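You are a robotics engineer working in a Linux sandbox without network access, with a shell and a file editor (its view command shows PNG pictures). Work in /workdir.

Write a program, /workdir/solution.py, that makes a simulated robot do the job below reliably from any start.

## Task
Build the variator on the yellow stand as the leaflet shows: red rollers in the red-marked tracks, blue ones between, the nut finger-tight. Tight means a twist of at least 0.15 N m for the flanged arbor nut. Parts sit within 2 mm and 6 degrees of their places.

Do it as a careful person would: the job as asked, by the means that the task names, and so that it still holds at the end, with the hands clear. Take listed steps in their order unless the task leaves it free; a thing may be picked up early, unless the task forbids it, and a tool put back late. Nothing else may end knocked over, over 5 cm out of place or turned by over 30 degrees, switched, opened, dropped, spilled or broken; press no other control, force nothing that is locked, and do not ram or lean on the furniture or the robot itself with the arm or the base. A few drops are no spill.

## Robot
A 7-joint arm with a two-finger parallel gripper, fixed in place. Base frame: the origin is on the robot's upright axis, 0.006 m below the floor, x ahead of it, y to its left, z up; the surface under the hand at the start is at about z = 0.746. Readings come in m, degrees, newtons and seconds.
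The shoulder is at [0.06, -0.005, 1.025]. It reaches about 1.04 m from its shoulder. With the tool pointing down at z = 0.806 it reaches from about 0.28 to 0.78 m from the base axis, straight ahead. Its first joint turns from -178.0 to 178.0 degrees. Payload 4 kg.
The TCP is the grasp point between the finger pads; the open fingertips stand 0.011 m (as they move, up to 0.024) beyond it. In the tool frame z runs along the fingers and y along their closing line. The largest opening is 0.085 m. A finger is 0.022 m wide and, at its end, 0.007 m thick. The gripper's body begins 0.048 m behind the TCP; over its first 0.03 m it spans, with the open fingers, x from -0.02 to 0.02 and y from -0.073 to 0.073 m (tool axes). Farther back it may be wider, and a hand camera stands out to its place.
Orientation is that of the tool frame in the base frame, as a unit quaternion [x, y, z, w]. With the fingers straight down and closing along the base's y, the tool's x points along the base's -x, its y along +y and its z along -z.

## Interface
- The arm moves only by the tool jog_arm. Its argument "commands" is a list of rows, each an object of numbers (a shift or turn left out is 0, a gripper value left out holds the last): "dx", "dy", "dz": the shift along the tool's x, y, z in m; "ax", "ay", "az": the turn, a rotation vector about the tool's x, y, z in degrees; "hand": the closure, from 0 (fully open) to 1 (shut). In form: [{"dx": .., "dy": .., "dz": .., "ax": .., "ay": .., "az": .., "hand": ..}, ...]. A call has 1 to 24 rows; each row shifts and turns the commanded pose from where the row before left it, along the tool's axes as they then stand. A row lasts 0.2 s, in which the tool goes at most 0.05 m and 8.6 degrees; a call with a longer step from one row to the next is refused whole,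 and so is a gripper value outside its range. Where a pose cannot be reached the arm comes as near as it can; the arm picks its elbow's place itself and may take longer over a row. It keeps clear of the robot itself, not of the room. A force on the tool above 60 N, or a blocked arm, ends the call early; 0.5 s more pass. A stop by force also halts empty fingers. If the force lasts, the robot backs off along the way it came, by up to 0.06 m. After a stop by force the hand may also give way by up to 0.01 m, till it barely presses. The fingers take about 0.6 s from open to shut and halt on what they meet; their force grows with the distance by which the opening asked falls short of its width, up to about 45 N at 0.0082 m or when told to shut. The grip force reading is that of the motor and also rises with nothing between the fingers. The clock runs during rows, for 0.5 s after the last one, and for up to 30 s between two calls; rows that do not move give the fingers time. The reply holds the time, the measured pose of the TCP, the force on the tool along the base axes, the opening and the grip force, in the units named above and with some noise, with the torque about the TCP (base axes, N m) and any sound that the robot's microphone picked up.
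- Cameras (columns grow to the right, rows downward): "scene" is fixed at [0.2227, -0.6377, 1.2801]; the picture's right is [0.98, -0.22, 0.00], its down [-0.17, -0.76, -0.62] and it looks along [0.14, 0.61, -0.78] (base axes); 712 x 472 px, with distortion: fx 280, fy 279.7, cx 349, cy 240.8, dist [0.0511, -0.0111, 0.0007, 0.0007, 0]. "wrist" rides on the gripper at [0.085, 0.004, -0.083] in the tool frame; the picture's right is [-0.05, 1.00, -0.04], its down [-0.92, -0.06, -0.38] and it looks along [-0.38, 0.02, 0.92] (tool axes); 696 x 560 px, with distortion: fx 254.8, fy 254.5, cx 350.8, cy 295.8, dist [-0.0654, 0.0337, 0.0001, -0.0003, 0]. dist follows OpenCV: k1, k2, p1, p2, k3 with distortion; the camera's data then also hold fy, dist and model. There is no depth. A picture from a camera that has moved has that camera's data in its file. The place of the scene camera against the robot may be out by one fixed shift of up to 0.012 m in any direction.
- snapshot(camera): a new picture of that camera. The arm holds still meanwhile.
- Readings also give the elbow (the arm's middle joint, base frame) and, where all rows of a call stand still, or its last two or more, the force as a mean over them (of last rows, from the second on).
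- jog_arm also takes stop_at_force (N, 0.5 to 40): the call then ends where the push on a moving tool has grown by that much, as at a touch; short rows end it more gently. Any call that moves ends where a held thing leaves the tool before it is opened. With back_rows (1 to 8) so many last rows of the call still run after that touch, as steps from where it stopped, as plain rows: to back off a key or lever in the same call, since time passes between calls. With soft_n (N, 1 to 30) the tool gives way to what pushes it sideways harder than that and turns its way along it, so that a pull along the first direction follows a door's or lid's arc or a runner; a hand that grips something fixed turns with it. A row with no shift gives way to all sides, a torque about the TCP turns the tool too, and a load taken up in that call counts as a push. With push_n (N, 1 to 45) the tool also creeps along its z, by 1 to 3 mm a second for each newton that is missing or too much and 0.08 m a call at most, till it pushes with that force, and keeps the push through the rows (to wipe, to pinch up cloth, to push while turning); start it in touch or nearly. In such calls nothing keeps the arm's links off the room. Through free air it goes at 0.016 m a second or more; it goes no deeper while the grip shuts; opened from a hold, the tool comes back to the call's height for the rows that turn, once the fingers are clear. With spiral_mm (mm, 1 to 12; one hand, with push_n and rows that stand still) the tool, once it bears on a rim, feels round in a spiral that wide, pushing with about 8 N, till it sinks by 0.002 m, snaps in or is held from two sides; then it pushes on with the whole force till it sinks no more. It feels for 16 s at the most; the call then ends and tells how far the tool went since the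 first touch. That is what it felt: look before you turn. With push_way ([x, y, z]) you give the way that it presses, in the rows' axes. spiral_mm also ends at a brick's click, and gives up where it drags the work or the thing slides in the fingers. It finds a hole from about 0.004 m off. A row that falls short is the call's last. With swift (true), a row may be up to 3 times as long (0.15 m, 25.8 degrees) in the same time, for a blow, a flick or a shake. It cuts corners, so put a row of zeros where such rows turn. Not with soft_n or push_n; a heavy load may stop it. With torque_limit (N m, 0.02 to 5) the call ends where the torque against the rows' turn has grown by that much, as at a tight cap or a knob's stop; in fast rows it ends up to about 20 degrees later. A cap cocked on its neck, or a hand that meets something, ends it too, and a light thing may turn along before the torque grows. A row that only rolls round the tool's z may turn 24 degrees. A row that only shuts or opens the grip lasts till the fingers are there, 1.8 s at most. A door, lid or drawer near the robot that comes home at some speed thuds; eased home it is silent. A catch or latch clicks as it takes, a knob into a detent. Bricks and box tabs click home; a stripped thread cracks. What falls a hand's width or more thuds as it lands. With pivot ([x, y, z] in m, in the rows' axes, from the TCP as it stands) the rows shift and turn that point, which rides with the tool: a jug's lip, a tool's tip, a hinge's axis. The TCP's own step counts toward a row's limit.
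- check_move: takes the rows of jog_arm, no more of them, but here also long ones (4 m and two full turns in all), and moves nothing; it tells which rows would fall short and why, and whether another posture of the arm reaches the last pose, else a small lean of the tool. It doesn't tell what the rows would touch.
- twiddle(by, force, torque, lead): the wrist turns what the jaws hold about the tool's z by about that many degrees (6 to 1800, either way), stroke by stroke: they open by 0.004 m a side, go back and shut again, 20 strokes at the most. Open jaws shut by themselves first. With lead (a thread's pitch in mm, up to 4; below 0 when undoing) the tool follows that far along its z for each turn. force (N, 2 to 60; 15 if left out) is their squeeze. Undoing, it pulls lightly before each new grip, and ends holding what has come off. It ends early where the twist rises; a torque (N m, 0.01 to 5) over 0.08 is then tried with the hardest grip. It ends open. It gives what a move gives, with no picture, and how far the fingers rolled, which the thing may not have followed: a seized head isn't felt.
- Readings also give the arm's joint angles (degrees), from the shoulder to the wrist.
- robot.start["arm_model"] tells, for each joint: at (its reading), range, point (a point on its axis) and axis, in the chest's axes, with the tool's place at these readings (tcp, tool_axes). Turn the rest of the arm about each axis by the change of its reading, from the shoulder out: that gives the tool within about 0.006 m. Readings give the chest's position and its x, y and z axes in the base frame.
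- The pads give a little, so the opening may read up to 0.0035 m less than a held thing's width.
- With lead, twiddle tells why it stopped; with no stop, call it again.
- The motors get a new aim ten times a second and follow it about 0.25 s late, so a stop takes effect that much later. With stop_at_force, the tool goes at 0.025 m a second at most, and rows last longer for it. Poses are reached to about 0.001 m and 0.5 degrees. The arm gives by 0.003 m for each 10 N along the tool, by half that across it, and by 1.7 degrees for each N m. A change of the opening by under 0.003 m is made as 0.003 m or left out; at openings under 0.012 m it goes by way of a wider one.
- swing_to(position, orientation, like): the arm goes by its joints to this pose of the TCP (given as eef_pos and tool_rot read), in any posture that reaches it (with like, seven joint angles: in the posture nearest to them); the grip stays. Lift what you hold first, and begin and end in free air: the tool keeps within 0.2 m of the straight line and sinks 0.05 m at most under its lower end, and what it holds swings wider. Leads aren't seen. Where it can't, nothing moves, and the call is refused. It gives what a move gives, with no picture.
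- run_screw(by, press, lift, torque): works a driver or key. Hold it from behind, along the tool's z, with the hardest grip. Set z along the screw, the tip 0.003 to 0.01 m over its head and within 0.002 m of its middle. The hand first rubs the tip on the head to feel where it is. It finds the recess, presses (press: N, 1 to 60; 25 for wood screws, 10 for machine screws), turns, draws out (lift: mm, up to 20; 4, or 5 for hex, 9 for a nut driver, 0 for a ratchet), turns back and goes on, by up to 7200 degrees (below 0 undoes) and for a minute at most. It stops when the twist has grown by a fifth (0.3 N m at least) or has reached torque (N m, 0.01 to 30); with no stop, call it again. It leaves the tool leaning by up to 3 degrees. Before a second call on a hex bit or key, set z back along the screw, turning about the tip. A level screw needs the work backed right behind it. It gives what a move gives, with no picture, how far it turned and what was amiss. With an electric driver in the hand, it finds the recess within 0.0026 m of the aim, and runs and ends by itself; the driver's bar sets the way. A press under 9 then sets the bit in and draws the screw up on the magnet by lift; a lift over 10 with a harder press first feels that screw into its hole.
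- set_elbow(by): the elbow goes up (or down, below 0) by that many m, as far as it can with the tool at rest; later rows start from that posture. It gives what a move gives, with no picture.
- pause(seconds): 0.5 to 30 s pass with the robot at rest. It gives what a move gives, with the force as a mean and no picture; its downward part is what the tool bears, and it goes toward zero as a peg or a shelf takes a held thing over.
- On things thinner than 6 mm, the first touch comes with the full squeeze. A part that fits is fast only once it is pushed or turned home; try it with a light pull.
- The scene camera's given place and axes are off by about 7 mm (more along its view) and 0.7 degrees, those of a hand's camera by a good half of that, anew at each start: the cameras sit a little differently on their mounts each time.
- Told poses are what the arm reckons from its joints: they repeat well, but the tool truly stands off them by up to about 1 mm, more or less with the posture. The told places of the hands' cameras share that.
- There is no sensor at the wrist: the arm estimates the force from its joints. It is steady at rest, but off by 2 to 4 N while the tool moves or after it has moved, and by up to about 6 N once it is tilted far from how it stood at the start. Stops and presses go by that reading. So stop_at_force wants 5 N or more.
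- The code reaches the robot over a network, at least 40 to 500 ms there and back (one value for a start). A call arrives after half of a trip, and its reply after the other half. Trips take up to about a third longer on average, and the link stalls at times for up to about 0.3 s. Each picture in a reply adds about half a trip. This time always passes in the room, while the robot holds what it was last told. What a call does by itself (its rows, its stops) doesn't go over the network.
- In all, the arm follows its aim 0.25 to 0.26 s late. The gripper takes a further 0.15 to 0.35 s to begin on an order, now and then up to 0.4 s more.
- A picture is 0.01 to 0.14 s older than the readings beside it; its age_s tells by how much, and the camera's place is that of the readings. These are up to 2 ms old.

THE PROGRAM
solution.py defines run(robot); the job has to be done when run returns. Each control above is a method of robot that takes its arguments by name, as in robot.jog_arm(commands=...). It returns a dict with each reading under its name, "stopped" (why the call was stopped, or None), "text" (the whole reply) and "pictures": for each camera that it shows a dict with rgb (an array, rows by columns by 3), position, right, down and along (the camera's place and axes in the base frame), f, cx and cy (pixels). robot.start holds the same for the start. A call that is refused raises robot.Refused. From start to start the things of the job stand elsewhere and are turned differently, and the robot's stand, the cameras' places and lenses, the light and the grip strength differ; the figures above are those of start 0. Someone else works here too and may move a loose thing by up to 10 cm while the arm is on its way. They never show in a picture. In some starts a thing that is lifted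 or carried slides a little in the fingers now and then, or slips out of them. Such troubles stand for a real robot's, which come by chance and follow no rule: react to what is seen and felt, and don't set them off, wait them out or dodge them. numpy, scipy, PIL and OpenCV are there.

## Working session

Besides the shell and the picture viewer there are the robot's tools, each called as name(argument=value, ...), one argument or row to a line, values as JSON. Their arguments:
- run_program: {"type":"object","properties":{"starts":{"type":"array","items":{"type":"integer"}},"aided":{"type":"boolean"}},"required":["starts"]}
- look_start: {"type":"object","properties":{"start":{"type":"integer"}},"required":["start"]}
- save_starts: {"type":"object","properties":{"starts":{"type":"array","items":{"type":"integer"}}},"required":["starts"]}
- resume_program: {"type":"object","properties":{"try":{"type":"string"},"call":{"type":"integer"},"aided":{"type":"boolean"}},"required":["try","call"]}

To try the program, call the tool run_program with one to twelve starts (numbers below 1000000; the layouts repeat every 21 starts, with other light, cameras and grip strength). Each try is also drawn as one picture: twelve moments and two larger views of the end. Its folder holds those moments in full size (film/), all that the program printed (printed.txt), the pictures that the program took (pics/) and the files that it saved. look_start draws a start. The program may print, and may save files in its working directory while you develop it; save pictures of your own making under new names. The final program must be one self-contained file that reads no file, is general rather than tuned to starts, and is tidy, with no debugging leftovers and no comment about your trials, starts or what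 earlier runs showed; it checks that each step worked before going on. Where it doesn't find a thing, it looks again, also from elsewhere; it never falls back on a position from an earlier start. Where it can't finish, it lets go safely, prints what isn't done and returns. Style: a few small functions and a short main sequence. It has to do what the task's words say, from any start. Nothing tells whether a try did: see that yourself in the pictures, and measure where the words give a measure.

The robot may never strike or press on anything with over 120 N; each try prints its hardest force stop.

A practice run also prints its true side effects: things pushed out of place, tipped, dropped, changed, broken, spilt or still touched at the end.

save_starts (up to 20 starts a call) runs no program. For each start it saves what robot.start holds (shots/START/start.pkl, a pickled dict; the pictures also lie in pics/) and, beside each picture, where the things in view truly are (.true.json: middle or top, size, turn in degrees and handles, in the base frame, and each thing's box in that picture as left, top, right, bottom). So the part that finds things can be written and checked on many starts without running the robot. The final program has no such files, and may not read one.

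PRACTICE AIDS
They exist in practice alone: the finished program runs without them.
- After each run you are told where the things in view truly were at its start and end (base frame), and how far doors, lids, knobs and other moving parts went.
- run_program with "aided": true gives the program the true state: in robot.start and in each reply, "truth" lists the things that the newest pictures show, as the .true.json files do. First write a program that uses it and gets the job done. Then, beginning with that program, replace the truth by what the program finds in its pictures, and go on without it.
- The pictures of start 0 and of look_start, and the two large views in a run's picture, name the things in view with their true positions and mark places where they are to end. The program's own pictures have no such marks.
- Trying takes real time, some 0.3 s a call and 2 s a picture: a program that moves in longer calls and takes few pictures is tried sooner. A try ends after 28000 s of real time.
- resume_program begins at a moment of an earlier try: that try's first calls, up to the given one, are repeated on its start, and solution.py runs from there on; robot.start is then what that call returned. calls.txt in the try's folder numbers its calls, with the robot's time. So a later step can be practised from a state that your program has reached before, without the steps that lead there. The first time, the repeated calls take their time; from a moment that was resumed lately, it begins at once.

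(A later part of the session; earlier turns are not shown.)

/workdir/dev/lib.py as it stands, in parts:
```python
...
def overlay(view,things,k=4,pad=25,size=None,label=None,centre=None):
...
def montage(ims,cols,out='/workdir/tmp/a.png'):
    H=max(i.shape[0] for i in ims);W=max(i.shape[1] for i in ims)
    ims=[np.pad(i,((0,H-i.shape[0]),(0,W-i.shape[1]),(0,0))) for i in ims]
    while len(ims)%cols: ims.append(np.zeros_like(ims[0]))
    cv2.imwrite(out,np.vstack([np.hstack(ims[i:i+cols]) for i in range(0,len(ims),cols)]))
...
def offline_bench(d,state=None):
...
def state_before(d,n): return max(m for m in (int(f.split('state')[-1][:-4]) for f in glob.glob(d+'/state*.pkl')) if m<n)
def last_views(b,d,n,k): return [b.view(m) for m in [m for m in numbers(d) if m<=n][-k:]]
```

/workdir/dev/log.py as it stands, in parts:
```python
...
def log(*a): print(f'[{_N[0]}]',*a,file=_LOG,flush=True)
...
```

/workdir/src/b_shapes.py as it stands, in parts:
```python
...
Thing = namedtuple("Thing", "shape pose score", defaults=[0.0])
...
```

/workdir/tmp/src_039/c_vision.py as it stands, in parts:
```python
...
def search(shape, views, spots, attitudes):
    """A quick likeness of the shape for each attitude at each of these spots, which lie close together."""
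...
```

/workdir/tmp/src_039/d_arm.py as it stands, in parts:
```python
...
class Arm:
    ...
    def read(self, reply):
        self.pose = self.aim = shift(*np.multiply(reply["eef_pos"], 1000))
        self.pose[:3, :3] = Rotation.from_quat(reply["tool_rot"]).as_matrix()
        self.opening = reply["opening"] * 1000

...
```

```bash
cd /workdir && dev/lg 040_start132 | cut -c1-170 | sed -n 1,260p
```

```text
[27] cal [-1.8 -1.15 -2.67 -0.22 -0.5 -0.11] [ 404. -487.8 741.9] lean[0. 0.] yaw-139.2 gains [1.07 1.04 1.08] k 0.99 1.0
[27] look_for movable face 24s 0.89 [ 456. -317. 28.] t0 
[27] look_for finned face 10s 1.06 [ 695. -235. 23.] t0 
[27] look_for ramp plate 13s 0.91 [ 539. -145. 25.] t0 
[27] look_for boss 11s 0.99 [ 427. -203. 29.] t0 
[27] look_for nut 10s 0.73 [ 172. -621. 17.] t0 
[27] look_for collar 9s 1.09 [ 243. -735. 15.] t0 
[27] look_for slide guide 69s 0.86 [ 254. -662. 16.] t0 0.76 [ 189. -503. 16.] t0 0.73 [ 176. -578. 16.] t0 
[27] look_for red roller 9s 0.82 [ 132. -580. 18.] t90 0.77 [ 352. -647. 18.] t90 0.72 [ 311. -764. 7.] t90 
[27] look_for blue roller 9s 0.96 [ 293. -668. 18.] t90 0.91 [ 280. -597. 18.] t90 0.85 [ 235. -684. 19.] t90 
[27] look_for shim 8s 0.99 [ 202. -533. 19.] t0 
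[27] look_for washer 10s 1.09 [ 118. -641. 19.] t0 
[27] ATTEMPT finned face
[27] grasp finned face 1.06 [ 694.6 -235.2 23.4] r677 t0 | tilt 0 yaw -2 w 30.1 0s
[34] grasp finned face 0.96 [ 694.6 -235. 24.2] r677 t0 truth[ 0.4 -0.2 0.1] t0 | tilt -0 yaw 1 w 30.1 0s
[43] register [-0.1 0.1 -0. ]
[43] hold [ 0. -0. 0.1] [ 0.1 -0.4 -0. ] 0.87 truth[ 0.3 -0.1 0.2] t0
[47] insert [-2.9]
[55] confirm [-0.2 -0.2 0.4] 0.77 truth[ 0.3 -0.1 0.2] t0 
[55] ATTEMPT shim
[55] grasp shim 0.99 [ 202.5 -533. 19.4] r552 t0 | tilt -0 yaw 0 w 31.7 0s
[63] grasp shim 1.07 [ 202.1 -532.9 19.2] r551 t0 truth[0.1 0.1 0.1] t0 | tilt 0 yaw 0 w 31.7 0s
[72] register [-0.1 0. 0. ]
[72] hold [-0. 0.1 0. ] [ 0. -0.1 0. ] 0.76 truth[-0.3 0.1 0.4] t0
[75] insert [-2.5]
[83] confirm [-0.2 -0.2 -0. ] 0.74 truth[ 0.4 -0.1 0.7] t0 
[83] ATTEMPT boss
[83] grasp boss 0.99 [ 427.1 -202.7 28.6] r419 t0 | tilt -0 yaw -1 w 23.8 0s
[91] grasp boss 1.03 [ 427. -202.8 28.7] r419 t0 truth[ 0.1 0.2 -0.4] t0 | tilt -0 yaw -2 w 23.8 0s
[100] register [ 0. -0.1 0.1]
[100] hold [-0. 0.1 -0.1] [ 0.2 -0.4 0. ] 0.84 truth[-0.2 -0.2 0.6] t0
[103] insert [0.6]
[111] confirm [ 0.3 -0. -0.3] 0.93 truth[-0.2 -0.2 1.3] t0 
[111] ATTEMPT movable face
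[111] grasp movable face 0.89 [ 456.3 -316.6 27.7] r507 t0 | tilt 0 yaw -25 w 34.2 0s
[119] grasp movable face 1.01 [ 456. -316.4 28.1] r507 t0 truth[-0.3 -0.2 -1. ] t0 | tilt 0 yaw -25 w 34.2 0s
[128] register [ 0.2 -0. -0.2]
[128] hold [-0.1 0.1 0.1] [-0. 0.4 0. ] 0.99 truth[ 0.5 -0.3 -0.8] t1
[131] insert [-0.5]
[139] confirm [-0.8 -0.2 -0.4] 0.97 truth[0.3 0.1 1.2] t0 
[139] ATTEMPT red roller
[139] grasp red roller 0.82 [ 131.9 -579.6 17.9] r584 t90 | tilt 0 yaw -25 w 13.9 0s
[147] grasp red roller 1.01 [ 131.9 -579.3 18.7] r584 t89 truth[-0.4 0.1 0.6] t0 | tilt 0 yaw -28 w 13.9 0s
[156] register [-0.2 -0.1 0.3]
[156] face [ 0. -0.1 0. ] [-0. -0. 0.] 0.94 err 0.2 spin -0.0
[159] insert [-1.6]
[167] confirm [-0.2 0.5 -0.1] 0.02 0.04 0.24 0.24 0.51 truth[ 0.7 -0. 0.8] t19 
[167] ATTEMPT red roller
[167] grasp red roller 0.77 [ 351.6 -647.2 18.1] r710 t90 | tilt 0 yaw -39 w 13.9 0s
[175] grasp red roller 0.85 [ 351.4 -646.8 18.3] r709 t90 truth[ 0.1 -0.6 0.2] t0 | tilt 0 yaw -39 w 13.9 0s
[184] register [0.2 0.1 0. ]
[184] face [0.1 0.1 0.1] [-0. 0. 0.] 0.94 err 0.2 spin -0.0
[187] insert [-0.9]
[195] confirm [0.2 0. 0.2] 0.68 truth[0.6 0.6 0.4] t22 
[195] ATTEMPT red roller
[195] grasp red roller 0.72 [ 310.6 -763.5 6.6] r804 t90 | tilt 45 yaw 60 w 13.9 0s
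[203] TROUBLE it is not where it was seen
[203] ATTEMPT red roller
[203] SEEK
[211] look_for red roller 5s 1.09 [ 282. -845. 8.] t0 
[211] grasp red roller 1.09 [ 281.8 -844.6 8.4] r873 t0 | tilt -30 yaw 159 w 17.4 5s
[218] grasp red roller 1.22 [ 282. -844.7 7.8] r873 t0 truth[ 1. -0.1 0.3] t90 | tilt -30 yaw 159 w 17.4 1s
[222] TROUBLE it cannot be built in as it is held
[222] ATTEMPT red roller
[222] LAY_DOWN
[229] grasp red roller 0.00 [ 344.6 -385. 12.7] r479 t90 truth[ 83. -42.4 -58.4] t19 | tilt 0 yaw -36 w 13.9 0s
[237] grasp red roller 0.97 [ 340.6 -384.7 9.4] r476 t90 truth[ 0.3 -0.4 0.3] t36 | tilt 0 yaw -35 w 13.9 0s
[246] register [-0.1 0. 0.1]
[246] face [0.1 0.1 0.3] [ 0. -0. -0.1] 0.84 err 0.4 spin -0.2
[249] insert [-1.4]
[257] confirm [ 0.5 -1. 0.1] 0.67 truth[0.2 0.1 0.1] t15 
[257] ATTEMPT blue roller
[257] grasp blue roller 0.85 [ 234.9 -684.1 18.6] r706 t90 | tilt 0 yaw -55 w 13.9 0s
[265] grasp blue roller 0.95 [ 234.6 -683.8 18.4] r706 t90 truth[-0.1 -0.4 0.4] t0 | tilt 0 yaw -52 w 13.9 0s
[274] register [ 0.3 -0.3 0.1]
[274] face [ 0.2 -0.3 -0. ] [-0. -0. -1.3] 0.89 err -0.4 spin -1.4
[277] insert [-1.7]
[285] confirm [-0.9 0.7 -0. ] 0.70 truth[ 0.1 -0.1 0.2] t5 
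[285] ATTEMPT blue roller
[285] grasp blue roller 0.91 [ 280.1 -596.8 18.3] r636 t90 | tilt 0 yaw -61 w 13.9 0s
[293] grasp blue roller 1.00 [ 279.9 -596.2 17.4] r635 t90 truth[-0.2 0.1 -0.7] t0 | tilt 0 yaw -60 w 13.9 0s
[302] register [-0.4 0.7 -0.5]
[302] face [-0.1 0. -0.1] [-0. 0. -1.] 0.94 err -0.4 spin -2.4
[305] insert [-1.1]
[313] confirm [0.2 0.7 0.1] 0.54 truth[-0.5 -0.1 0.7] t19 
[313] ATTEMPT blue roller
[313] grasp blue roller 0.96 [ 293.3 -668.3 18.3] r708 t90 | tilt 0 yaw -64 w 13.9 0s
[321] grasp blue roller 1.09 [ 293.1 -667.4 17.6] r707 t93 truth[ 0.6 -0.3 -0.4] t0 | tilt 5 yaw -62 w 13.9 0s
[330] register [-0.3 0. -0.1]
[330] face [-0. 0.2 0.1] [ 0. 0. -0.7] 0.95 err 0.4 spin -3.2
[333] insert [-1.5]
[341] confirm [-0.1 0.4 0.1] 0.56 truth[ 0.4 -0.4 0.6] t19 
[341] ATTEMPT ramp plate
[341] grasp ramp plate 0.91 [ 538.8 -145.1 24.9] r500 t0 | tilt -0 yaw 8 w 41.6 0s
[349] grasp ramp plate 1.00 [ 538.5 -145.1 24.8] r500 t0 truth[ 0.5 -0.2 -1.2] t0 | tilt 0 yaw 8 w 41.6 0s
[358] register [ 0.3 -0.6 0.1]
[358] face [ 0.1 -0. 0.1] [ 0. -0. -2.4] 0.80 err -0.2 spin -5.6
[358] hold [ 6.4 0.1 -5. ] [0.3 3.8 3.4] 0.30 truth[-6.1 -0.9 8.4] t0
[391] insert [33.3, 33.5, 33.4, 33.1, 33.1, 33.3, 33.3, 33.4, 33.4, 33.3, 18.8, 21.2, 14.4, 16.0, 21.0, 19.2]
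[391] TROUBLE it does not go in
[391] ATTEMPT ramp plate
[391] LAY_DOWN
[398] grasp ramp plate 0.00 [ 264.1 -407.1 10.3] r455 t0 truth[ 139.2 -81.2 -124.7] t0 | tilt 0 yaw 3 w 41.6 0s
[406] grasp ramp plate 0.62 [ 266.3 -403. 6.2] r453 t0 truth[ 0.3 -0.6 -0.8] t0 | tilt 0 yaw -2 w 41.6 0s
[415] register [-0.1 0.1 0.5]
[415] face [ 0. -0. 0.1] [ 0. -0. -1.] 0.88 err -0.2 spin -6.6
[415] hold [ 0.7 -0.3 0.5] [ 0.2 0.5 -0.8] 0.49 truth[-0.4 0.2 0.5] t1
[418] insert [0.5]
[426] confirm [-0.1 1. -0.7] 0.65 truth[ 0.4 -0. 0.3] t0 
[426] ATTEMPT slide guide
[426] grasp slide guide 0.73 [ 175.5 -578.3 16.1] r590 t0 | tilt -0 yaw -43 w 15.8 0s
[434] grasp slide guide 1.03 [ 175.1 -577.9 16.5] r589 t0 truth[0.1 0.1 0.4] t0 | tilt -0 yaw -47 w 15.8 0s
[443] register [-0.1 0.1 -0.5]
[443] face [ 0.1 -0. 0. ] [-0. 0. -0.] 0.58 err -0.2 spin -6.6
[446] insert [0.2]
[454] WEAK 0.90 [ 400. -443. 91.] t7
[454] NOT CONFIRMED [-1.3 -0. 0.3] 0.17 -0.13 0.49 truth[0.8 0.1 3.8] t7 FREE 0.90 [-0.4 -0.1 3.7] lean[-6.8 1.1] yaw0.7
[454] TROUBLE it does not lie in its seat
[454] ATTEMPT slide guide
[454] grasp slide guide 0.86 [ 254.4 -661.7 16.3] r690 t0 | tilt 0 yaw -73 w 15.8 0s
[462] grasp slide guide 1.06 [ 254.2 -661.5 16.3] r689 t0 truth[-0.1 0.5 0.2] t0 | tilt -0 yaw -75 w 15.8 0s
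[471] register [ 0.2 -0.3 -0.1]
[471] face [-0.5 -0. 0. ] [-0. -0. 0.9] 0.51 err -1.0 spin -5.8
[504] insert [13.6, 13.6, 14.1, 13.8, 14.0, 13.5, 13.8, 13.5, 13.7, 13.4, 13.5, 13.4, 12.2, 11.4, 10.2, 10.3]
[504] TROUBLE it does not go in
[504] ATTEMPT slide guide
[504] LAY_DOWN
[511] grasp slide guide 0.00 [ 319.3 -403.2 10.9] r479 t0 truth[ 39.8 -80.7 -80.1] t7 | tilt 0 yaw -33 w 15.8 0s
[519] grasp slide guide 1.03 [ 319.6 -403.7 7.5] r480 t0 truth[ 0.3 -0.4 0.4] t0 | tilt -0 yaw -34 w 15.8 0s
[528] register [ 0.3 -0. 0.1]
[528] face [ 0.9 -0.1 -0. ] [ 0. 0. -8.2] 0.31 err 6.2 spin -14.0
[561] insert [11.3, 11.4, 11.4, 11.2, 11.3, 11.3, 11.2, 11.3, 11.5, 11.3, 11.5, 11.5, 11.5, 11.1, 11.4, 11.4]
[561] TROUBLE it does not go in
[561] ATTEMPT slide guide
[561] LAY_DOWN
[568] grasp slide guide 0.00 [ 319.3 -403.2 10.9] r479 t0 truth[ 39.8 -82.7 -76.1] t0 | tilt -0 yaw -33 w 15.8 0s
[576] grasp slide guide 1.00 [ 318.9 -402.9 7.3] r479 t0 truth[ 0.1 -0.2 0.2] t0 | tilt -0 yaw -33 w 15.8 0s
[585] register [-0.2 0.1 -0.1]
[585] face [-0.1 -1.2 -0.3] [ 0. 0. -0.8] 0.13 err 4.0 spin -14.8
[619] insert [11.2, 11.1, 11.3, 11.3, 11.4, 10.6, 10.3, 10.1, 10.2, 10.1, 10.1, 10.1, 10.2, 10.2, 10.4, 10.2]
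[619] TROUBLE it does not go in
[619] ATTEMPT slide guide
[619] LAY_DOWN
[626] grasp slide guide 0.00 [ 319.3 -403.2 10.9] r479 t0 truth[ 39.8 -83.7 -76.1] t0 | tilt -0 yaw -33 w 15.8 0s
[634] grasp slide guide 1.04 [ 319.1 -403.4 7.6] r479 t0 truth[-0.4 0.1 0.5] t0 | tilt -0 yaw -34 w 15.8 0s
[643] register [-0.1 0.3 0.1]
[643] face [ 0.1 -0.2 -0.4] [ 0. 0. -5.7] 0.16 err 4.6 spin -20.4
[677] insert [12.1, 12.4, 12.1, 12.2, 12.3, 11.3, 11.2, 11.1, 11.1, 11.0, 11.0, 11.0, 11.3, 11.1, 11.0, 11.2]
[677] TROUBLE it does not go in
[677] ATTEMPT slide guide
[677] LAY_DOWN
[684] grasp slide guide 0.00 [ 319.3 -403.2 10.9] r479 t0 truth[ 39.8 -87.7 -76.1] t0 | tilt 0 yaw -33 w 15.8 0s
[692] grasp slide guide 1.02 [ 319.8 -404.4 7.7] r481 t0 truth[-0.4 -0.2 0.7] t0 | tilt -0 yaw -33 w 15.8 0s
[701] register [-0.2 -0.2 -0.3]
[701] face [-0.2 0.4 -0.3] [ 0. 0. -7.6] 0.16 err 6.2 spin -28.0
[734] insert [12.7, 13.1, 13.0, 13.2, 12.7, 12.8, 12.8, 12.8, 12.9, 12.9, 12.0, 11.9, 11.8, 11.9, 12.1, 11.9]
[734] TROUBLE it does not go in
[734] ATTEMPT slide guide
[734] LAY_DOWN
[741] grasp slide guide 0.00 [ 319.3 -403.2 10.9] r479 t0 truth[ 40.8 -93.7 -76.1] t0 | tilt 0 yaw -33 w 15.8 0s
[749] grasp slide guide 1.03 [ 318.9 -402.5 7.8] r479 t0 truth[ 0.5 -0.1 0.7] t0 | tilt -0 yaw -33 w 15.8 0s
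[758] register [0.1 0.1 0.2]
[758] face [-0.6 0.1 -0.3] [-0. 0. -7.3] 0.25 err 6.5 spin -35.3
[791] insert [12.8, 13.3, 12.9, 13.1, 13.1, 12.9, 13.1, 12.9, 13.0, 12.7, 12.0, 12.0, 11.7, 11.9, 12.0, 11.9]
[791] TROUBLE it does not go in
[791] ATTEMPT slide guide
[791] LAY_DOWN
[798] grasp slide guide 0.00 [ 319.3 -403.2 10.9] r479 t0 truth[ 41.8 -97.7 -76.1] t0 | tilt 0 yaw -33 w 15.8 0s
[806] grasp slide guide 1.02 [ 319.3 -403.5 7.8] r480 t0 truth[-0.5 -0.7 0.7] t0 | tilt -0 yaw -34 w 15.8 0s
[815] register [-0.1 -0.2 0.1]
[815] face [-0. -0.1 -0.1] [-0. 0. -7.2] 0.20 err 6.7 spin -42.5
[848] insert [13.2, 13.0, 13.1, 13.3, 13.3, 13.3, 13.1, 13.1, 12.9, 13.0, 13.1, 13.1, 12.3, 11.8, 12.7, 12.9]
[848] TROUBLE it does not go in
[848] ATTEMPT slide guide
[848] LAY_DOWN
[855] grasp slide guide 0.00 [ 319.3 -403.2 10.9] r479 t0 truth[ 43.8 -102.7 -76.1] t0 | tilt 0 yaw -33 w 15.8 0s
[863] grasp slide guide 1.02 [ 318.8 -403.3 7.7] r479 t0 truth[-0.3 -0.2 0.6] t0 | tilt -0 yaw -34 w 15.8 0s
[872] register [-0.3 -0. 0.1]
[872] face [ 0.1 -0. -0. ] [-0. -0. -5.1] 0.14 err 6.8 spin -47.6
[905] insert [12.8, 12.9, 12.6, 12.5, 12.5, 8.9, 8.7, 8.8, 6.5, 6.7, 6.1, 6.3, 6.1, 6.1, 6.4, 5.9]
[905] TROUBLE it does not go in
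[905] ATTEMPT slide guide
[905] SKIPPED slide guide
[905] LAY_DOWN
[913] ATTEMPT collar
[913] grasp collar 1.09 [ 242.8 -735. 14.9] r757 t0 | tilt 10 yaw -1 w 25.7 0s
[920] grasp collar 1.00 [ 242.8 -734.7 15.5] r757 t0 truth[ 0.2 -0.1 0.5] t0 | tilt 10 yaw 1 w 25.7 0s
[929] register [ 0.4 -0.1 -0.2]
[929] face [0.9 1.7 0.3] [-0. 0. 9.5] 0.01 err 11.3 spin -38.1
[929] hold [-0.2 -0.1 0. ] [-0.1 -2.3 -0.1] 0.75 truth[ 0.5 -0.2 0. ] t0
[931] insert [0.6]
[939] confirm [-0.3 0.1 -0. ] 0.77 truth[ 0.4 -0.1 0.2] t0 
[939] ATTEMPT washer
[939] grasp washer 1.09 [ 118.5 -640.8 19.5] r643 t0 | tilt 0 yaw -0 w 27.7 0s
[947] grasp washer 1.09 [ 118.1 -640.4 19.6] r643 t0 truth[-0.4 0.1 0.5] t0 | tilt 0 yaw -1 w 27.7 0s
[953] TEXT swing_to ['heard: thud', 'stopped: the held thing left the tool; the commanded pose is now the measured one']
[953] TROUBLE it slipped out of the fingers
[953] ATTEMPT washer
[953] SEEK
[960] look_for washer 3s 1.06 [ 334. -501. 13.] t0 
[960] grasp washer 1.06 [ 333.7 -500.7 12.8] r571 t0 | tilt -20 yaw 2 w 27.7 0s
[964] TROUBLE it is not where it was seen
[964] ATTEMPT washer
[964] SEEK
[972] look_for washer 16s MISSING
[979] look_for washer 16s MISSING
[995] look_for washer 72s MISSING
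[995] NOT CONFIRMED [ 0.3 -0.7 0.2] 0.31 truth[-70.1 -11.4 -94.1] t0 FREE 0.45 [-0.5 -0.6 11.6] lean[-2.1 1.9] yaw0.0
[995] WEAK 1.01 [ 334. -501. 13.] t0
[995] grasp washer 1.01 [ 333.5 -500.9 12.8] r571 t0 | tilt 20 yaw 2 w 27.7 0s
[1002] grasp washer 0.89 [ 332.4 -500.9 9.6] r570 t35 | tilt -5 yaw 73 w 27.7 0s
[1010] TROUBLE it is not where it was seen
[1010] ATTEMPT washer
[1010] SEEK
[1018] look_for washer 16s MISSING
[1025] look_for washer 16s MISSING
[1041] look_for washer 68s MISSING
[1041] NOT CONFIRMED [ 0.3 -0.9 0.2] 0.41 truth[-70.2 -12.1 -94. ] t0 FREE 0.44 [-0.4 -0.5 11.7] lean[-0.2 -1.4] yaw0.0
[1041] WEAK 0.97 [ 334. -501. 14.] t7
[1041] grasp washer 0.97 [ 333.9 -500.8 13.6] r571 t7 | tilt -13 yaw 30 w 27.7 0s
[1045] TROUBLE it is not where it was seen
[1045] ATTEMPT washer
[1045] SEEK
[1053] look_for washer 16s MISSING
[1060] look_for washer 15s MISSING
[1076] look_for washer 66s MISSING
[1076] NOT CONFIRMED [ 0.2 -0.7 0.2] 0.40 truth[-70.1 -12.3 -94.1] t0 FREE 0.48 [-0.4 -0.7 11.5] lean[-2. -1.2] yaw0.4
[1076] ATTEMPT washer
[1076] SKIPPED washer
[1076] ATTEMPT nut
[1076] grasp nut 0.73 [ 171.9 -621.4 16.5] r631 t0 | tilt -0 yaw -27 w 18.8 0s
[1083] grasp nut 1.04 [ 171.2 -620.9 15.2] r631 t0 | tilt -0 yaw -26 w 18.8 0s
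[1092] register [-0.3 0.2 -0.2]
[1092] face [-0.7 -0. 0. ] [0. 0. 1.9] 0.34 err -42.6 spin -36.2
[1092] hold [-1.6 0. -0. ] [-0. -3. 0.] 0.81 
[1094] insert [1.8]
[1102] confirm [ 0.3 0.1 -1.1] 1.04 
[1102] RUN_DOWN
[1106] WATCHDOG 3289
```

```bash
cd /workdir && cat dev/lib.py | head -80 && ls runs/040_start132/pics | awk -F_ '$1>=440 && $1<=590' | grep png | tr '\n' ' '
```

```text
import glob,pickle,sys,time
for f in sorted(glob.glob('/workdir/src/*.py')): exec(compile(open(f).read(),f,'exec'))
np.set_printoptions(precision=2,suppress=True,linewidth=200)
def lean(axis): return unit(np.cross(Z, axis)+1e-8*X) * np.degrees(np.arccos(np.clip(axis[2], -1, 1)))
def old(f):
    p=pickle.load(open(f,'rb')); T=shift(*p['tcp']*1000); T[:3,:3]=p['R']; return p,T
def overlay(view,things,k=4,pad=25,size=None,label=None,centre=None):
    if not isinstance(things,list): things=[things]
    px=[view.trace(t,view.visible_edges(t))[0] for t in things]
    a=view.pixels(carry(things[0].pose,things[0].shape.points))
    c=(a.min(0)+a.max(0))/2; r=min(300,(a.max(0)-a.min(0)).max()/2+pad)
    if size: k=size/(2*r)
    n=int(round(2*r*k))
    M=np.array([[k,0,-(c[0]-r)*k],[0,k,-(c[1]-r)*k]])
    im=cv2.warpAffine(view.rgb,M,(n,n),flags=cv2.INTER_CUBIC).clip(0,255).astype(np.uint8)[:,:,::-1].copy()
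    for p,col in zip(px,[(0,255,0),(255,0,255),(0,255,255),(255,255,0)]*9):
        for q in p@M[:,:2].T+M[:,2]: cv2.circle(im,(int(q[0]*16),int(q[1]*16)),14,col,-1,cv2.LINE_AA,4)
    if label: cv2.putText(im,label,(3,14),0,.45,(0,0,255),1)
    return im
def montage(ims,cols,out='/workdir/tmp/a.png'):
    H=max(i.shape[0] for i in ims);W=max(i.shape[1] for i in ims)
    ims=[np.pad(i,((0,H-i.shape[0]),(0,W-i.shape[1]),(0,0))) for i in ims]
    while len(ims)%cols: ims.append(np.zeros_like(ims[0]))
    cv2.imwrite(out,np.vstack([np.hstack(ims[i:i+cols]) for i in range(0,len(ims),cols)]))
def load(f,mount=None):
    p=pickle.load(open(f,'rb'))
    if p['rgb'].ndim!=3: p['rgb']=cv2.imdecode(p['rgb'],1)
    v=View(p,p['tool']@(p['mount'] if mount is None else mount),[Thing(hand(round(p['opening'])),p['tool'])]); v.tool=p['tool']; v.n=int(f[-7:-4]); return v
def dataset(d):
    c=pickle.load(open(d+'/cal.pkl','rb')); told,mount,pose,k,truth=c[:5]
    ns=c[5] if len(c)>5 else range(3,26,2)
    V=[load(f'{d}/v{n:03d}.pkl',mount) for n in ns]; Eye.__new__(Eye).balance_white(V)
    return Thing(Shape(STAND,k),pose),V,list(truth.values())
def fmt(T,ref=None):
    if ref is not None: T=np.linalg.inv(ref)@T
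    return f"{T[:3,3].round(1)} lean{lean(T[:3,2]*np.sign(T[2,2]+1e-9))[:2].round(1)} yaw{heading(T[:3,0]):.1f}"
def offline_bench(d,state=None):
    __import__("gc").collect()
    class R: start=pickle.load(open('/workdir/shots/0/start.pkl','rb'))
    stand,V,T=dataset(d); b=Bench.__new__(Bench); b.arm=Arm(R); b.wrist=Shape(WRIST); b.views=V; b.size=stand.shape.size
    b.parts=[Part(k,b.size) for k in KINDS]; b.sh={p.kind.name:p for p in b.parts}; b.sh[None]=stand.shape
    b.blanks=[]
    if state is None:
        b.foot=stand.pose[:3,3]; b.leaflet=find_leaflet(V,b.foot,b.arm.outward(b.foot)); b.built=[stand]; b.loose=[]; b.bumps=[]; b.face=b.red_track=None; b.T=T
    else:
        b.__dict__.update(pickle.load(open(state if isinstance(state,str) else f'{d}/state{state:03d}.pkl','rb')))
        b.built,b.loose=([Thing(b.sh[n],p,1) for n,p in L] for L in (b.built,b.loose))
    def view(n,d=d):
        v=load(f'{d}/v{n:03d}.pkl'); v.gains=V[0].gains; v.blockers+=[Thing(b.sh[n],p) for n,p in v.picture.get('blockers',[])]; return v
    b.view=view
    return b
def numbers(d): return sorted(int(f.split('/v')[-1][:-4]) for f in glob.glob(d+'/v*.pkl'))
def state_before(d,n): return max(m for m in (int(f.split('state')[-1][:-4]) for f in glob.glob(d+'/state*.pkl')) if m<n)
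def last_views(b,d,n,k): return [b.view(m) for m in [m for m in numbers(d) if m<=n][-k:]]
449_wrist.png 452_wrist.png 459_wrist.png 461_wrist.png 468_wrist.png 471_wrist.png 473_wrist.png 478_wrist.png 481_wrist.png 488_wrist.png 490_wrist.png 497_wrist.png 500_wrist.png 502_wrist.png 507_wrist.png 510_wrist.png 517_wrist.png 519_wrist.png 566_wrist.png 569_wrist.png 576_wrist.png 578_wrist.png 
```

```bash
cd /workdir && cat dev/log.py | head -200
```

```text
# ---- development logging
import pickle as _pk, traceback as _tb, time as _time
np.set_printoptions(precision=2,suppress=True,linewidth=200)
_LOG=open('log.txt','w')
_N=[0,None]
import threading as _th, os as _os
def _dog():
    t0=_time.monotonic(); e=_th.Event()
    while True:
        e.wait(1+_os.getpid()%7/7)
        if free<300 or _time.monotonic()-t0>4200: log('WATCHDOG',free); _os._exit(3)
_th.Thread(target=_dog,daemon=True).start()
cv2.setNumThreads(1)
MAXTRIES=3
def lean(axis): return unit(np.cross(Z, axis)+1e-8*X) * np.degrees(np.arccos(np.clip(axis[2], -1, 1)))
class _Quit(BaseException): pass
def log(*a): print(f'[{_N[0]}]',*a,file=_LOG,flush=True)
def fmt(T,ref=None):
    if ref is not None: T=np.linalg.inv(ref)@T
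    ax=T[:3,2]*np.sign(T[2,2]+1e-9)
    return f"{T[:3,3].round(1)} lean{lean(ax)[:2].round(1)} yaw{heading(T[:3,0]):.1f}"
def dif(a,b,frame=np.eye(4)): return ' '.join(str((x@frame[:3,:3]).round(1)) for x in difference(a,b))
_NAMES=dict(finned='finned',shim='brass',boss='long',movable='movable',red='red',blue='blue',ramp='notched',slide='slide',collar='short',washer='arbor w',nut='flanged')
def vs_truth(thing,frame=np.eye(4)):
    T=[t for t in _N[1].seen if t['name'].startswith(_NAMES[thing.shape.kind.name.split()[0]])]
    if not T: return ''
    t=min(T,key=lambda t:length(np.array(t['centre'])*1000-middle(thing)))
    return f"truth{((np.array(t['centre'])*1000-middle(thing))@frame[:3,:3]).round(1)} t{t['tilt']}"
class Spy:
    def __init__(s,r): s.r=r; s.start=r.start; s.Refused=r.Refused; s.seen=[]; s.spun=[]; s.tries=0; _N[1]=s
    def __getattr__(s,name):
        def call(**k):
            try: rep=getattr(s.r,name)(**k)
            except s.Refused as e: log('REFUSED',name,e); raise
            _N[0]+=1; s.last=rep
            if name!='snapshot':
                o={a:b for a,b in k.items() if a not in('commands','position','orientation','like')}
                known=('time','eef_pos','tool_rot','contact_force','moment','opening','finger_force','joint','elbow','chest','mean force')
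                extra=[l for l in rep['text'].split('\n') if not l.startswith(known)]
                log('   ',name,len(k.get('commands',[])),o or '',(np.array(rep['eef_pos'])*1000).round(1),'F',rep['contact_force'],'M',rep['moment'],'w',round(rep['opening']*1000,1),rep['finger_force'],'q347',[rep['joint angles'][i] for i in (2,3,6)],'t',rep['time'],'STOP' if rep['stopped'] else '')
                extra=[e for e in extra if 'by as much as was asked' not in e]
                if extra: log('TEXT',name,extra)
            else: s.seen=rep.get('truth') or []
            return rep
        return call
def _wrap(owner,name):
    def deco(f):
        old=owner[name] if isinstance(owner,dict) else getattr(owner,name)
        def new(*a,**k): return f(old,*a,**k)
        owner.__setitem__(name,new) if isinstance(owner,dict) else setattr(owner,name,new)
    return deco
def _plain(things): return [(t.shape.kind.name if hasattr(t.shape,'kind') else None,t.pose) for t in things]
@_wrap(Eye,'look')
def _(old,self,blockers=()):
    v=old(self,blockers); v.n=_N[0]
    p=dict(v.picture,tool=v.tool,mount=self.mount,told=self.told,opening=self.arm.opening,armpose=self.arm.pose,truth=self.arm.robot.seen,blockers=_plain(blockers))
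    p['rgb']=cv2.imencode('.png',p['rgb'])[1]
    _pk.dump(p,open(f'v{_N[0]:03d}.pkl','wb'))
    return v
@_wrap(globals(),'survey')
def _(old,eye):
    s,views=old(eye); log('cal',np.r_[difference(eye.mount,eye.told)],fmt(s.pose),'gains',eye.gains,'k',round(s.shape.size,3),round(s.score,2))
    _pk.dump((eye.told,eye.mount,s.pose,s.shape.size,{},[v.n for v in views]),open('cal.pkl','wb')); return s,views
@_wrap(Bench,'look_for')
def _(old,self,part,*a,**k):
    n=len(self.loose); t=_time.process_time(); r=old(self,part,*a,**k); log('look_for',part.kind.name,f'{_time.process_time()-t:.0f}s',_sight(self,n),'MISSING' if self.missing(part) else ''); return r
def _sight(self,n): return ' '.join(f'{t.score:.2f} {(middle(t)-self.foot*Z).round()} t{length(lean(t.pose[:3,2])):.0f}' for t in self.loose[n:])
@_wrap(Bench,'note')
def _(old,self,S,least):
    n=len(self.loose); old(self,S,least)
    if least<CERTAIN and len(self.loose)>n: log('WEAK',_sight(self,n))
@_wrap(Bench,'choose_grasp')
def _(old,self,*a):
    t=_time.time(); g=old(self,*a); thing=g.thing; out=self.arm.outward(middle(thing))
    log(' grasp',thing.shape.kind.name,f'{thing.score:.2f}',(middle(thing)-self.foot*Z).round(1),f'r{length((middle(thing)-self.arm.shoulder)[:2]):.0f} t{length(lean(thing.pose[:3,2])):.0f}',vs_truth(thing,g.tool) if length(self.arm.pose[:3,3]-g.tool[:3,3])<40 else '',f'| tilt {np.degrees(np.arcsin(g.tool[2,0])):.0f} yaw {wrapped(heading(g.tool[:,0])-heading(out)):.0f} w {g.width:.1f}',f'{_time.time()-t:.0f}s'); return g
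@_wrap(Bench,'register')
def _(old,self,views):
    b=list(self.built); old(self,views); log(' register',difference(self.built[0].pose,b[0].pose)[0].round(1))
@_wrap(Bench,'follow_spin')
def _(old,self,views):
    b=list(self.built); old(self,views); f=self.face; y=heading(self.built[f].pose[:,0])
    log(' face',dif(self.built[f].pose,b[f].pose),f'{self.built[f].score:.2f}',*[f"err {wrapped(t['yaw']-y,120):.1f}" for t in _N[1].seen if t['name'].startswith('movable')],f'spin {wrapped(y-heading(b[0].pose[:,0]),120):.1f}')
@_wrap(Fitter,'check_hold')
def _(old,self,view):
    h=self.held; r=old(self,view); t=Thing(h.shape,view.tool@self.held.pose); log(' hold',(middle(self.held)-middle(h)).round(1),difference(self.held.pose,h.pose)[1].round(1),f'{likeness(t,[view]):.2f}',vs_truth(t,view.tool)); return r
@_wrap(Fitter,'insert')
def _(old,self,tool):
    n=_N[0]; feel=self.arm.feel; L=[]
    def f(*a,**k): r=feel(*a,**k); L.append(round(float(r)-2,1)); return r
    self.arm.feel=f
    try: r=old(self,tool)
    finally: del self.arm.feel; log(' insert',L)
    return r
@_wrap(globals(),'best_spin')
def _(old,*a,**k):
    r=old(*a,**k); _N[1].spun.append(r); return r
@_wrap(globals(),'leaning')
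def _(old,*a):
    r=_N[1].free=old(*a); return r
@_wrap(Bench,'confirm')
def _(old,self,part,seats,*a):
    S=[Thing(part,p) for p in seats]; _N[1].spun=[]; r=old(self,part,seats,*a); L=_N[1].spun; t=L[-1]; seat=S[len(L)-1]
    log(' confirm' if r else ' NOT CONFIRMED',(middle(t)-middle(seat)).round(1),' '.join(f'{t.score:.2f}' for t in L),vs_truth(t),'' if sits_in(_N[1].free,seat.pose) else f'FREE {_N[1].free.score:.2f} {fmt(_N[1].free.pose,seat.pose)}'); return r
for _n in ('lay_down','seek','run_down'):
    @_wrap(Fitter,_n)
    def _(old,self,*a):
        log(' '+old.__name__.upper()); return old(self,*a)
@_wrap(Fitter,'attempt')
def _(old,self,part):
    b=self.bench
    if b.__dict__.get('held'): self.held=Thing(part,b.held[0][1]); self.taken=[Grasp(Thing(part,b.held[1][1]),b.held[1][0],self.held,0,0,0)]; self.arm.load=self.arm.opening; b.held=None
    log('ATTEMPT',part.kind.name); _N[1].tries+=1
    if _N[1].tries>MAXTRIES+2*part.kind.count: raise _Quit()
    _pk.dump(dict(n=_N[0],told=self.eye.told,mount=self.eye.mount,gains=self.eye.gains,foot=b.foot,size=b.size,leaflet=b.leaflet,built=_plain(b.built),loose=_plain(b.loose),bumps=b.bumps,blanks=b.blanks,held=(_plain([self.held])[0],(self.taken[-1].tool,self.taken[-1].thing.pose)) if self.arm.load else None,face=b.face,red_track=b.red_track),open(f'state{_N[0]:03d}.pkl','wb'))
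    try: return old(self,part)
    except Trouble as e: log(' TROUBLE',e); raise
@_wrap(Bench,'__init__')
def _(old,self,eye):
    if not RESUME: return old(self,eye)
    d=_pk.loads(RESUME); _N[0]+=d['n']; eye.told,eye.mount,eye.gains=d['told'],d['mount'],d['gains']; self.blanks=[]; self.__dict__.update(d)
    self.arm,self.wrist=eye.arm,Shape(WRIST); self.parts=[Part(k,self.size) for k in KINDS]
    sh={p.kind.name:p for p in self.parts}; sh[None]=Shape(STAND,self.size)
    self.built,self.loose=([Thing(sh[n],p,1) for n,p in L] for L in (self.built,self.loose)); self.views=[eye.look()]
@_wrap(Fitter,'install')
def _(old,self,part):
    if sum(t.shape is part for t in self.bench.built)<part.kind.count:
        _N[1].tries=0
        try: old(self,part)
        except _Quit:
            log('SKIPPED',part.kind.name); print('SKIPPED',part.kind.name)
            if part.radius>40 or part.kind.name in ('boss','collar'): raise
            self.withdraw()
@_wrap(globals(),'run')
def _(old,robot):
    try: old(Spy(robot))
    except _Quit: log('QUIT')
    except Exception: log(_tb.format_exc()); raise
    log('END',f'cpu {_time.process_time():.0f}','mem',__import__('resource').getrusage(0).ru_maxrss//1024)
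```

```bash
cd /workdir && cat > tmp/t1.py <<'E'
exec(open('dev/lib.py').read())
d='runs/040_start132'
ims=[]
for n,k in ((358,2),(443,2),(454,3),(471,2),(528,2),(585,1)):
    b=offline_bench(d,state_before(d,n))
    for v in last_views(b,d,n,k):
        ims.append(overlay(v,[b.built[b.face]],size=440,pad=20,label=str(v.n)) if 0 else overlay(v,[Thing(b.built[b.face].shape,b.built[b.face].pose)],size=440,pad=20,label=str(v.n)))
montage(ims,4)
E
python3 tmp/t1.py
```

```text
(no output)
```

View /workdir/tmp/a.png

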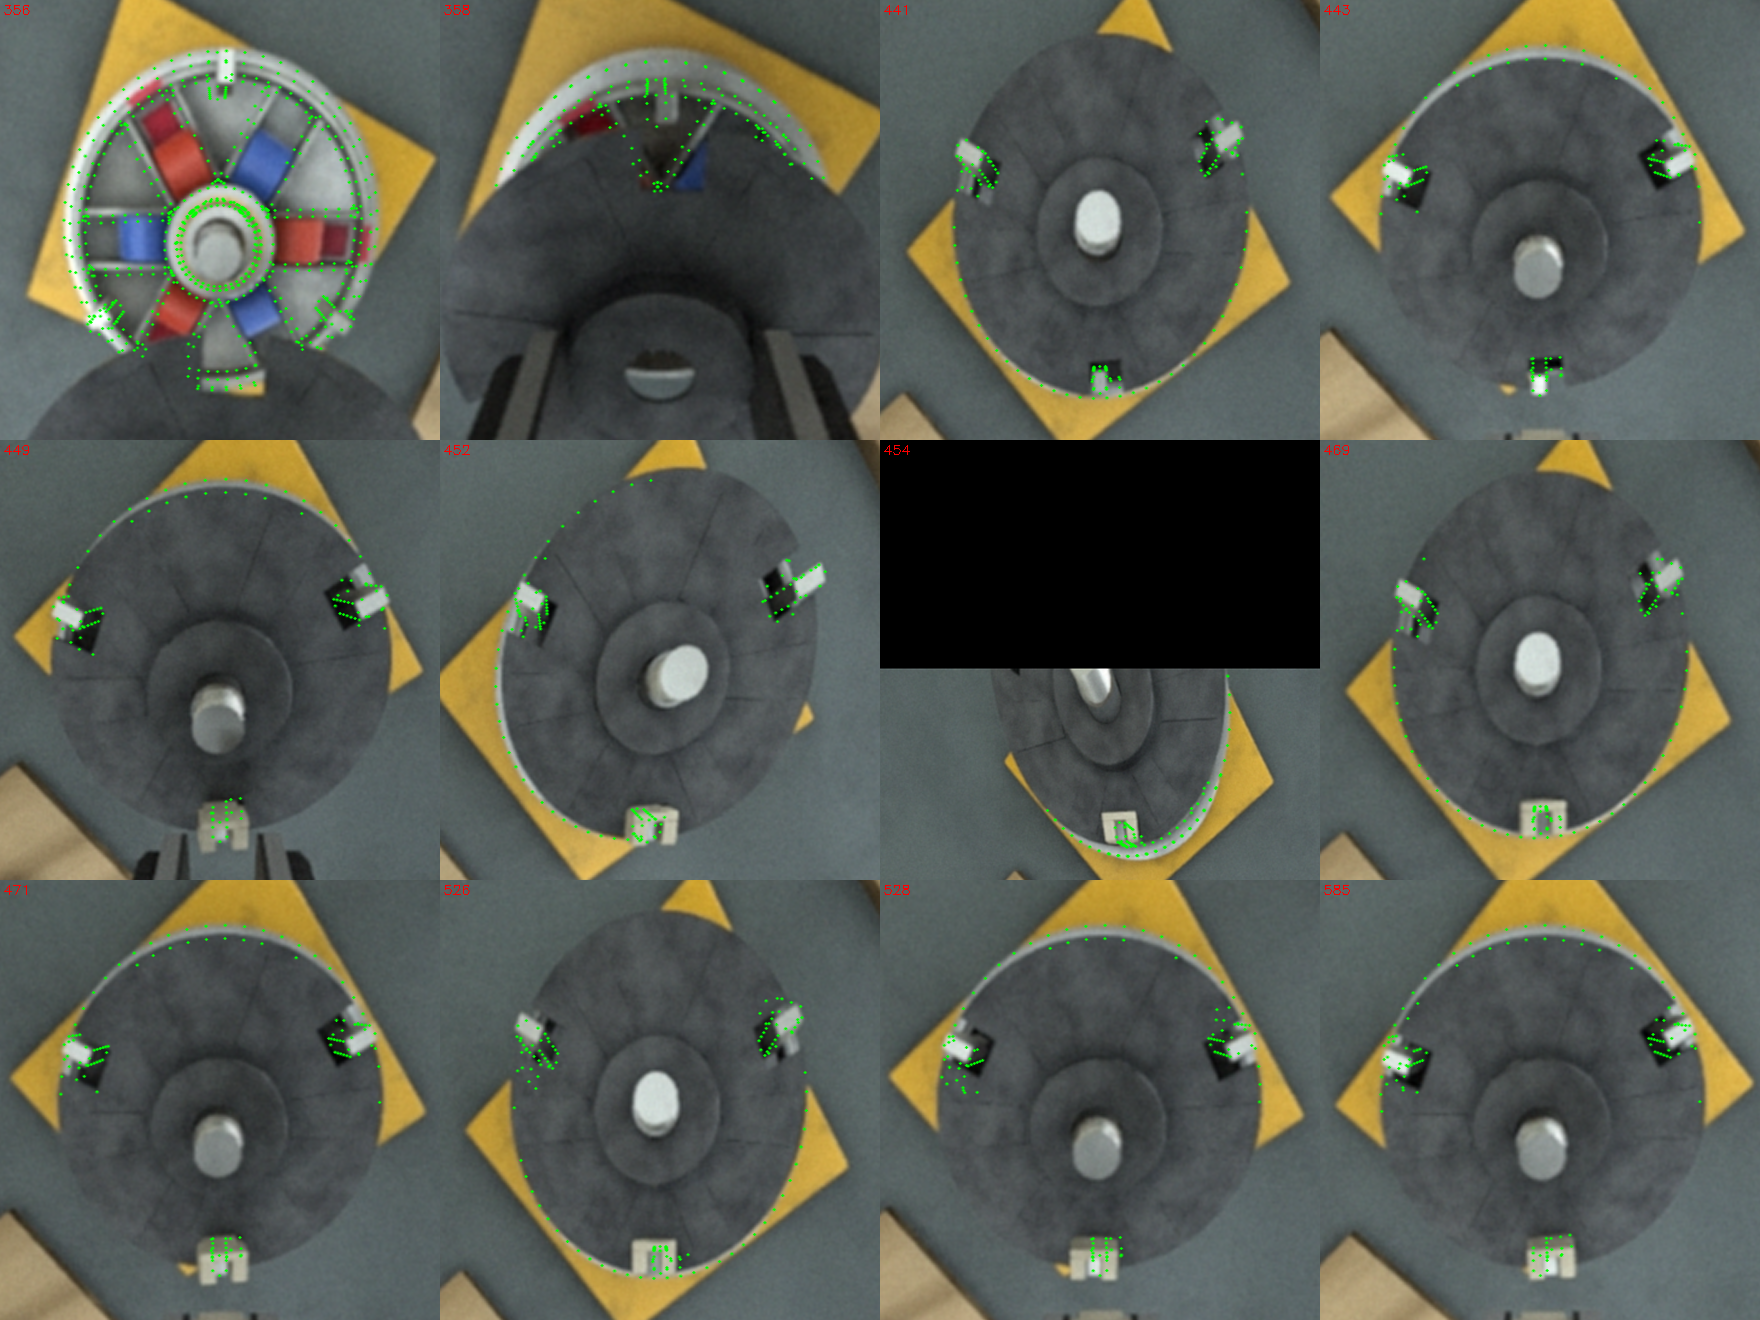

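```bash
cd /workdir && python3 - <<'E'
import glob,re,numpy as np
for f in sorted(glob.glob('runs/0[2-4][0-9]_start*/log.txt')):
    if f<'runs/030': continue
    part=''
    for l in open(f):
        if 'ATTEMPT' in l: part=l.split('ATTEMPT')[1].strip()
        m=re.search(r'hold \[([^\]]*)\] \[([^\]]*)\] (\S+)(.*)',l)
        if m:
            v=np.array(m[1].split(),float); s=float(m[3])
            if np.linalg.norm(v)>2 or s<0.5: print(f[5:-8],part,l.strip()[:120])
E
```

```text
033_start97 ramp plate [465]  hold [-0.6 -0.1  2.4] [0.2 0.  3.2] 1.12 truth[-0.   1.2 -0.6] t0
036_start110 nut [581]  hold [-0.7 -0.   0.1] [-0.1 -1.8 -0.1] 0.42 truth[-0.4  0.3 -0.1] t0
036_start113 nut [494]  hold [-0.4 -0.2  1. ] [-1.  14.9 -5.1] 0.31
037_start112 nut [556]  hold [-0.4 -0.   0.1] [-0.  -2.5 -0. ] 0.49 truth[ 0.   0.8 -0.5] t0
038_start108 nut [496]  hold [ 1.2 -0.1 -2. ] [  0.3 -26.3  -2.9] 0.86
038_start130 collar [475]  hold [-2.4  0.4 -3.2] [  0.8 -18.7  -1.5] 0.45 truth[112.4  73.9 135.6] t0
039_start151 collar [571]  hold [ 6.  -0.1  4.9] [ 0.7  6.1 -2.2] 0.14 truth[  0.4   0.2 -12. ] t35
040_start123 collar [439]  hold [-0.5 -0.2 -0.1] [-0.2 -1.4 -0.1] 0.40 truth[1.1 1.3 0. ] t0
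040_start127 movable face [149]  hold [ 0.2 -0.   5.7] [-0.1  0.   2.1] 0.98 truth[-0.1  0.3 -0.4] t0
040_start132 ramp plate [358]  hold [ 6.4  0.1 -5. ] [0.3 3.8 3.4] 0.30 truth[-6.1 -0.9  8.4] t0
040_start132 ramp plate [415]  hold [ 0.7 -0.3  0.5] [ 0.2  0.5 -0.8] 0.49 truth[-0.4  0.2  0.5] t1
```

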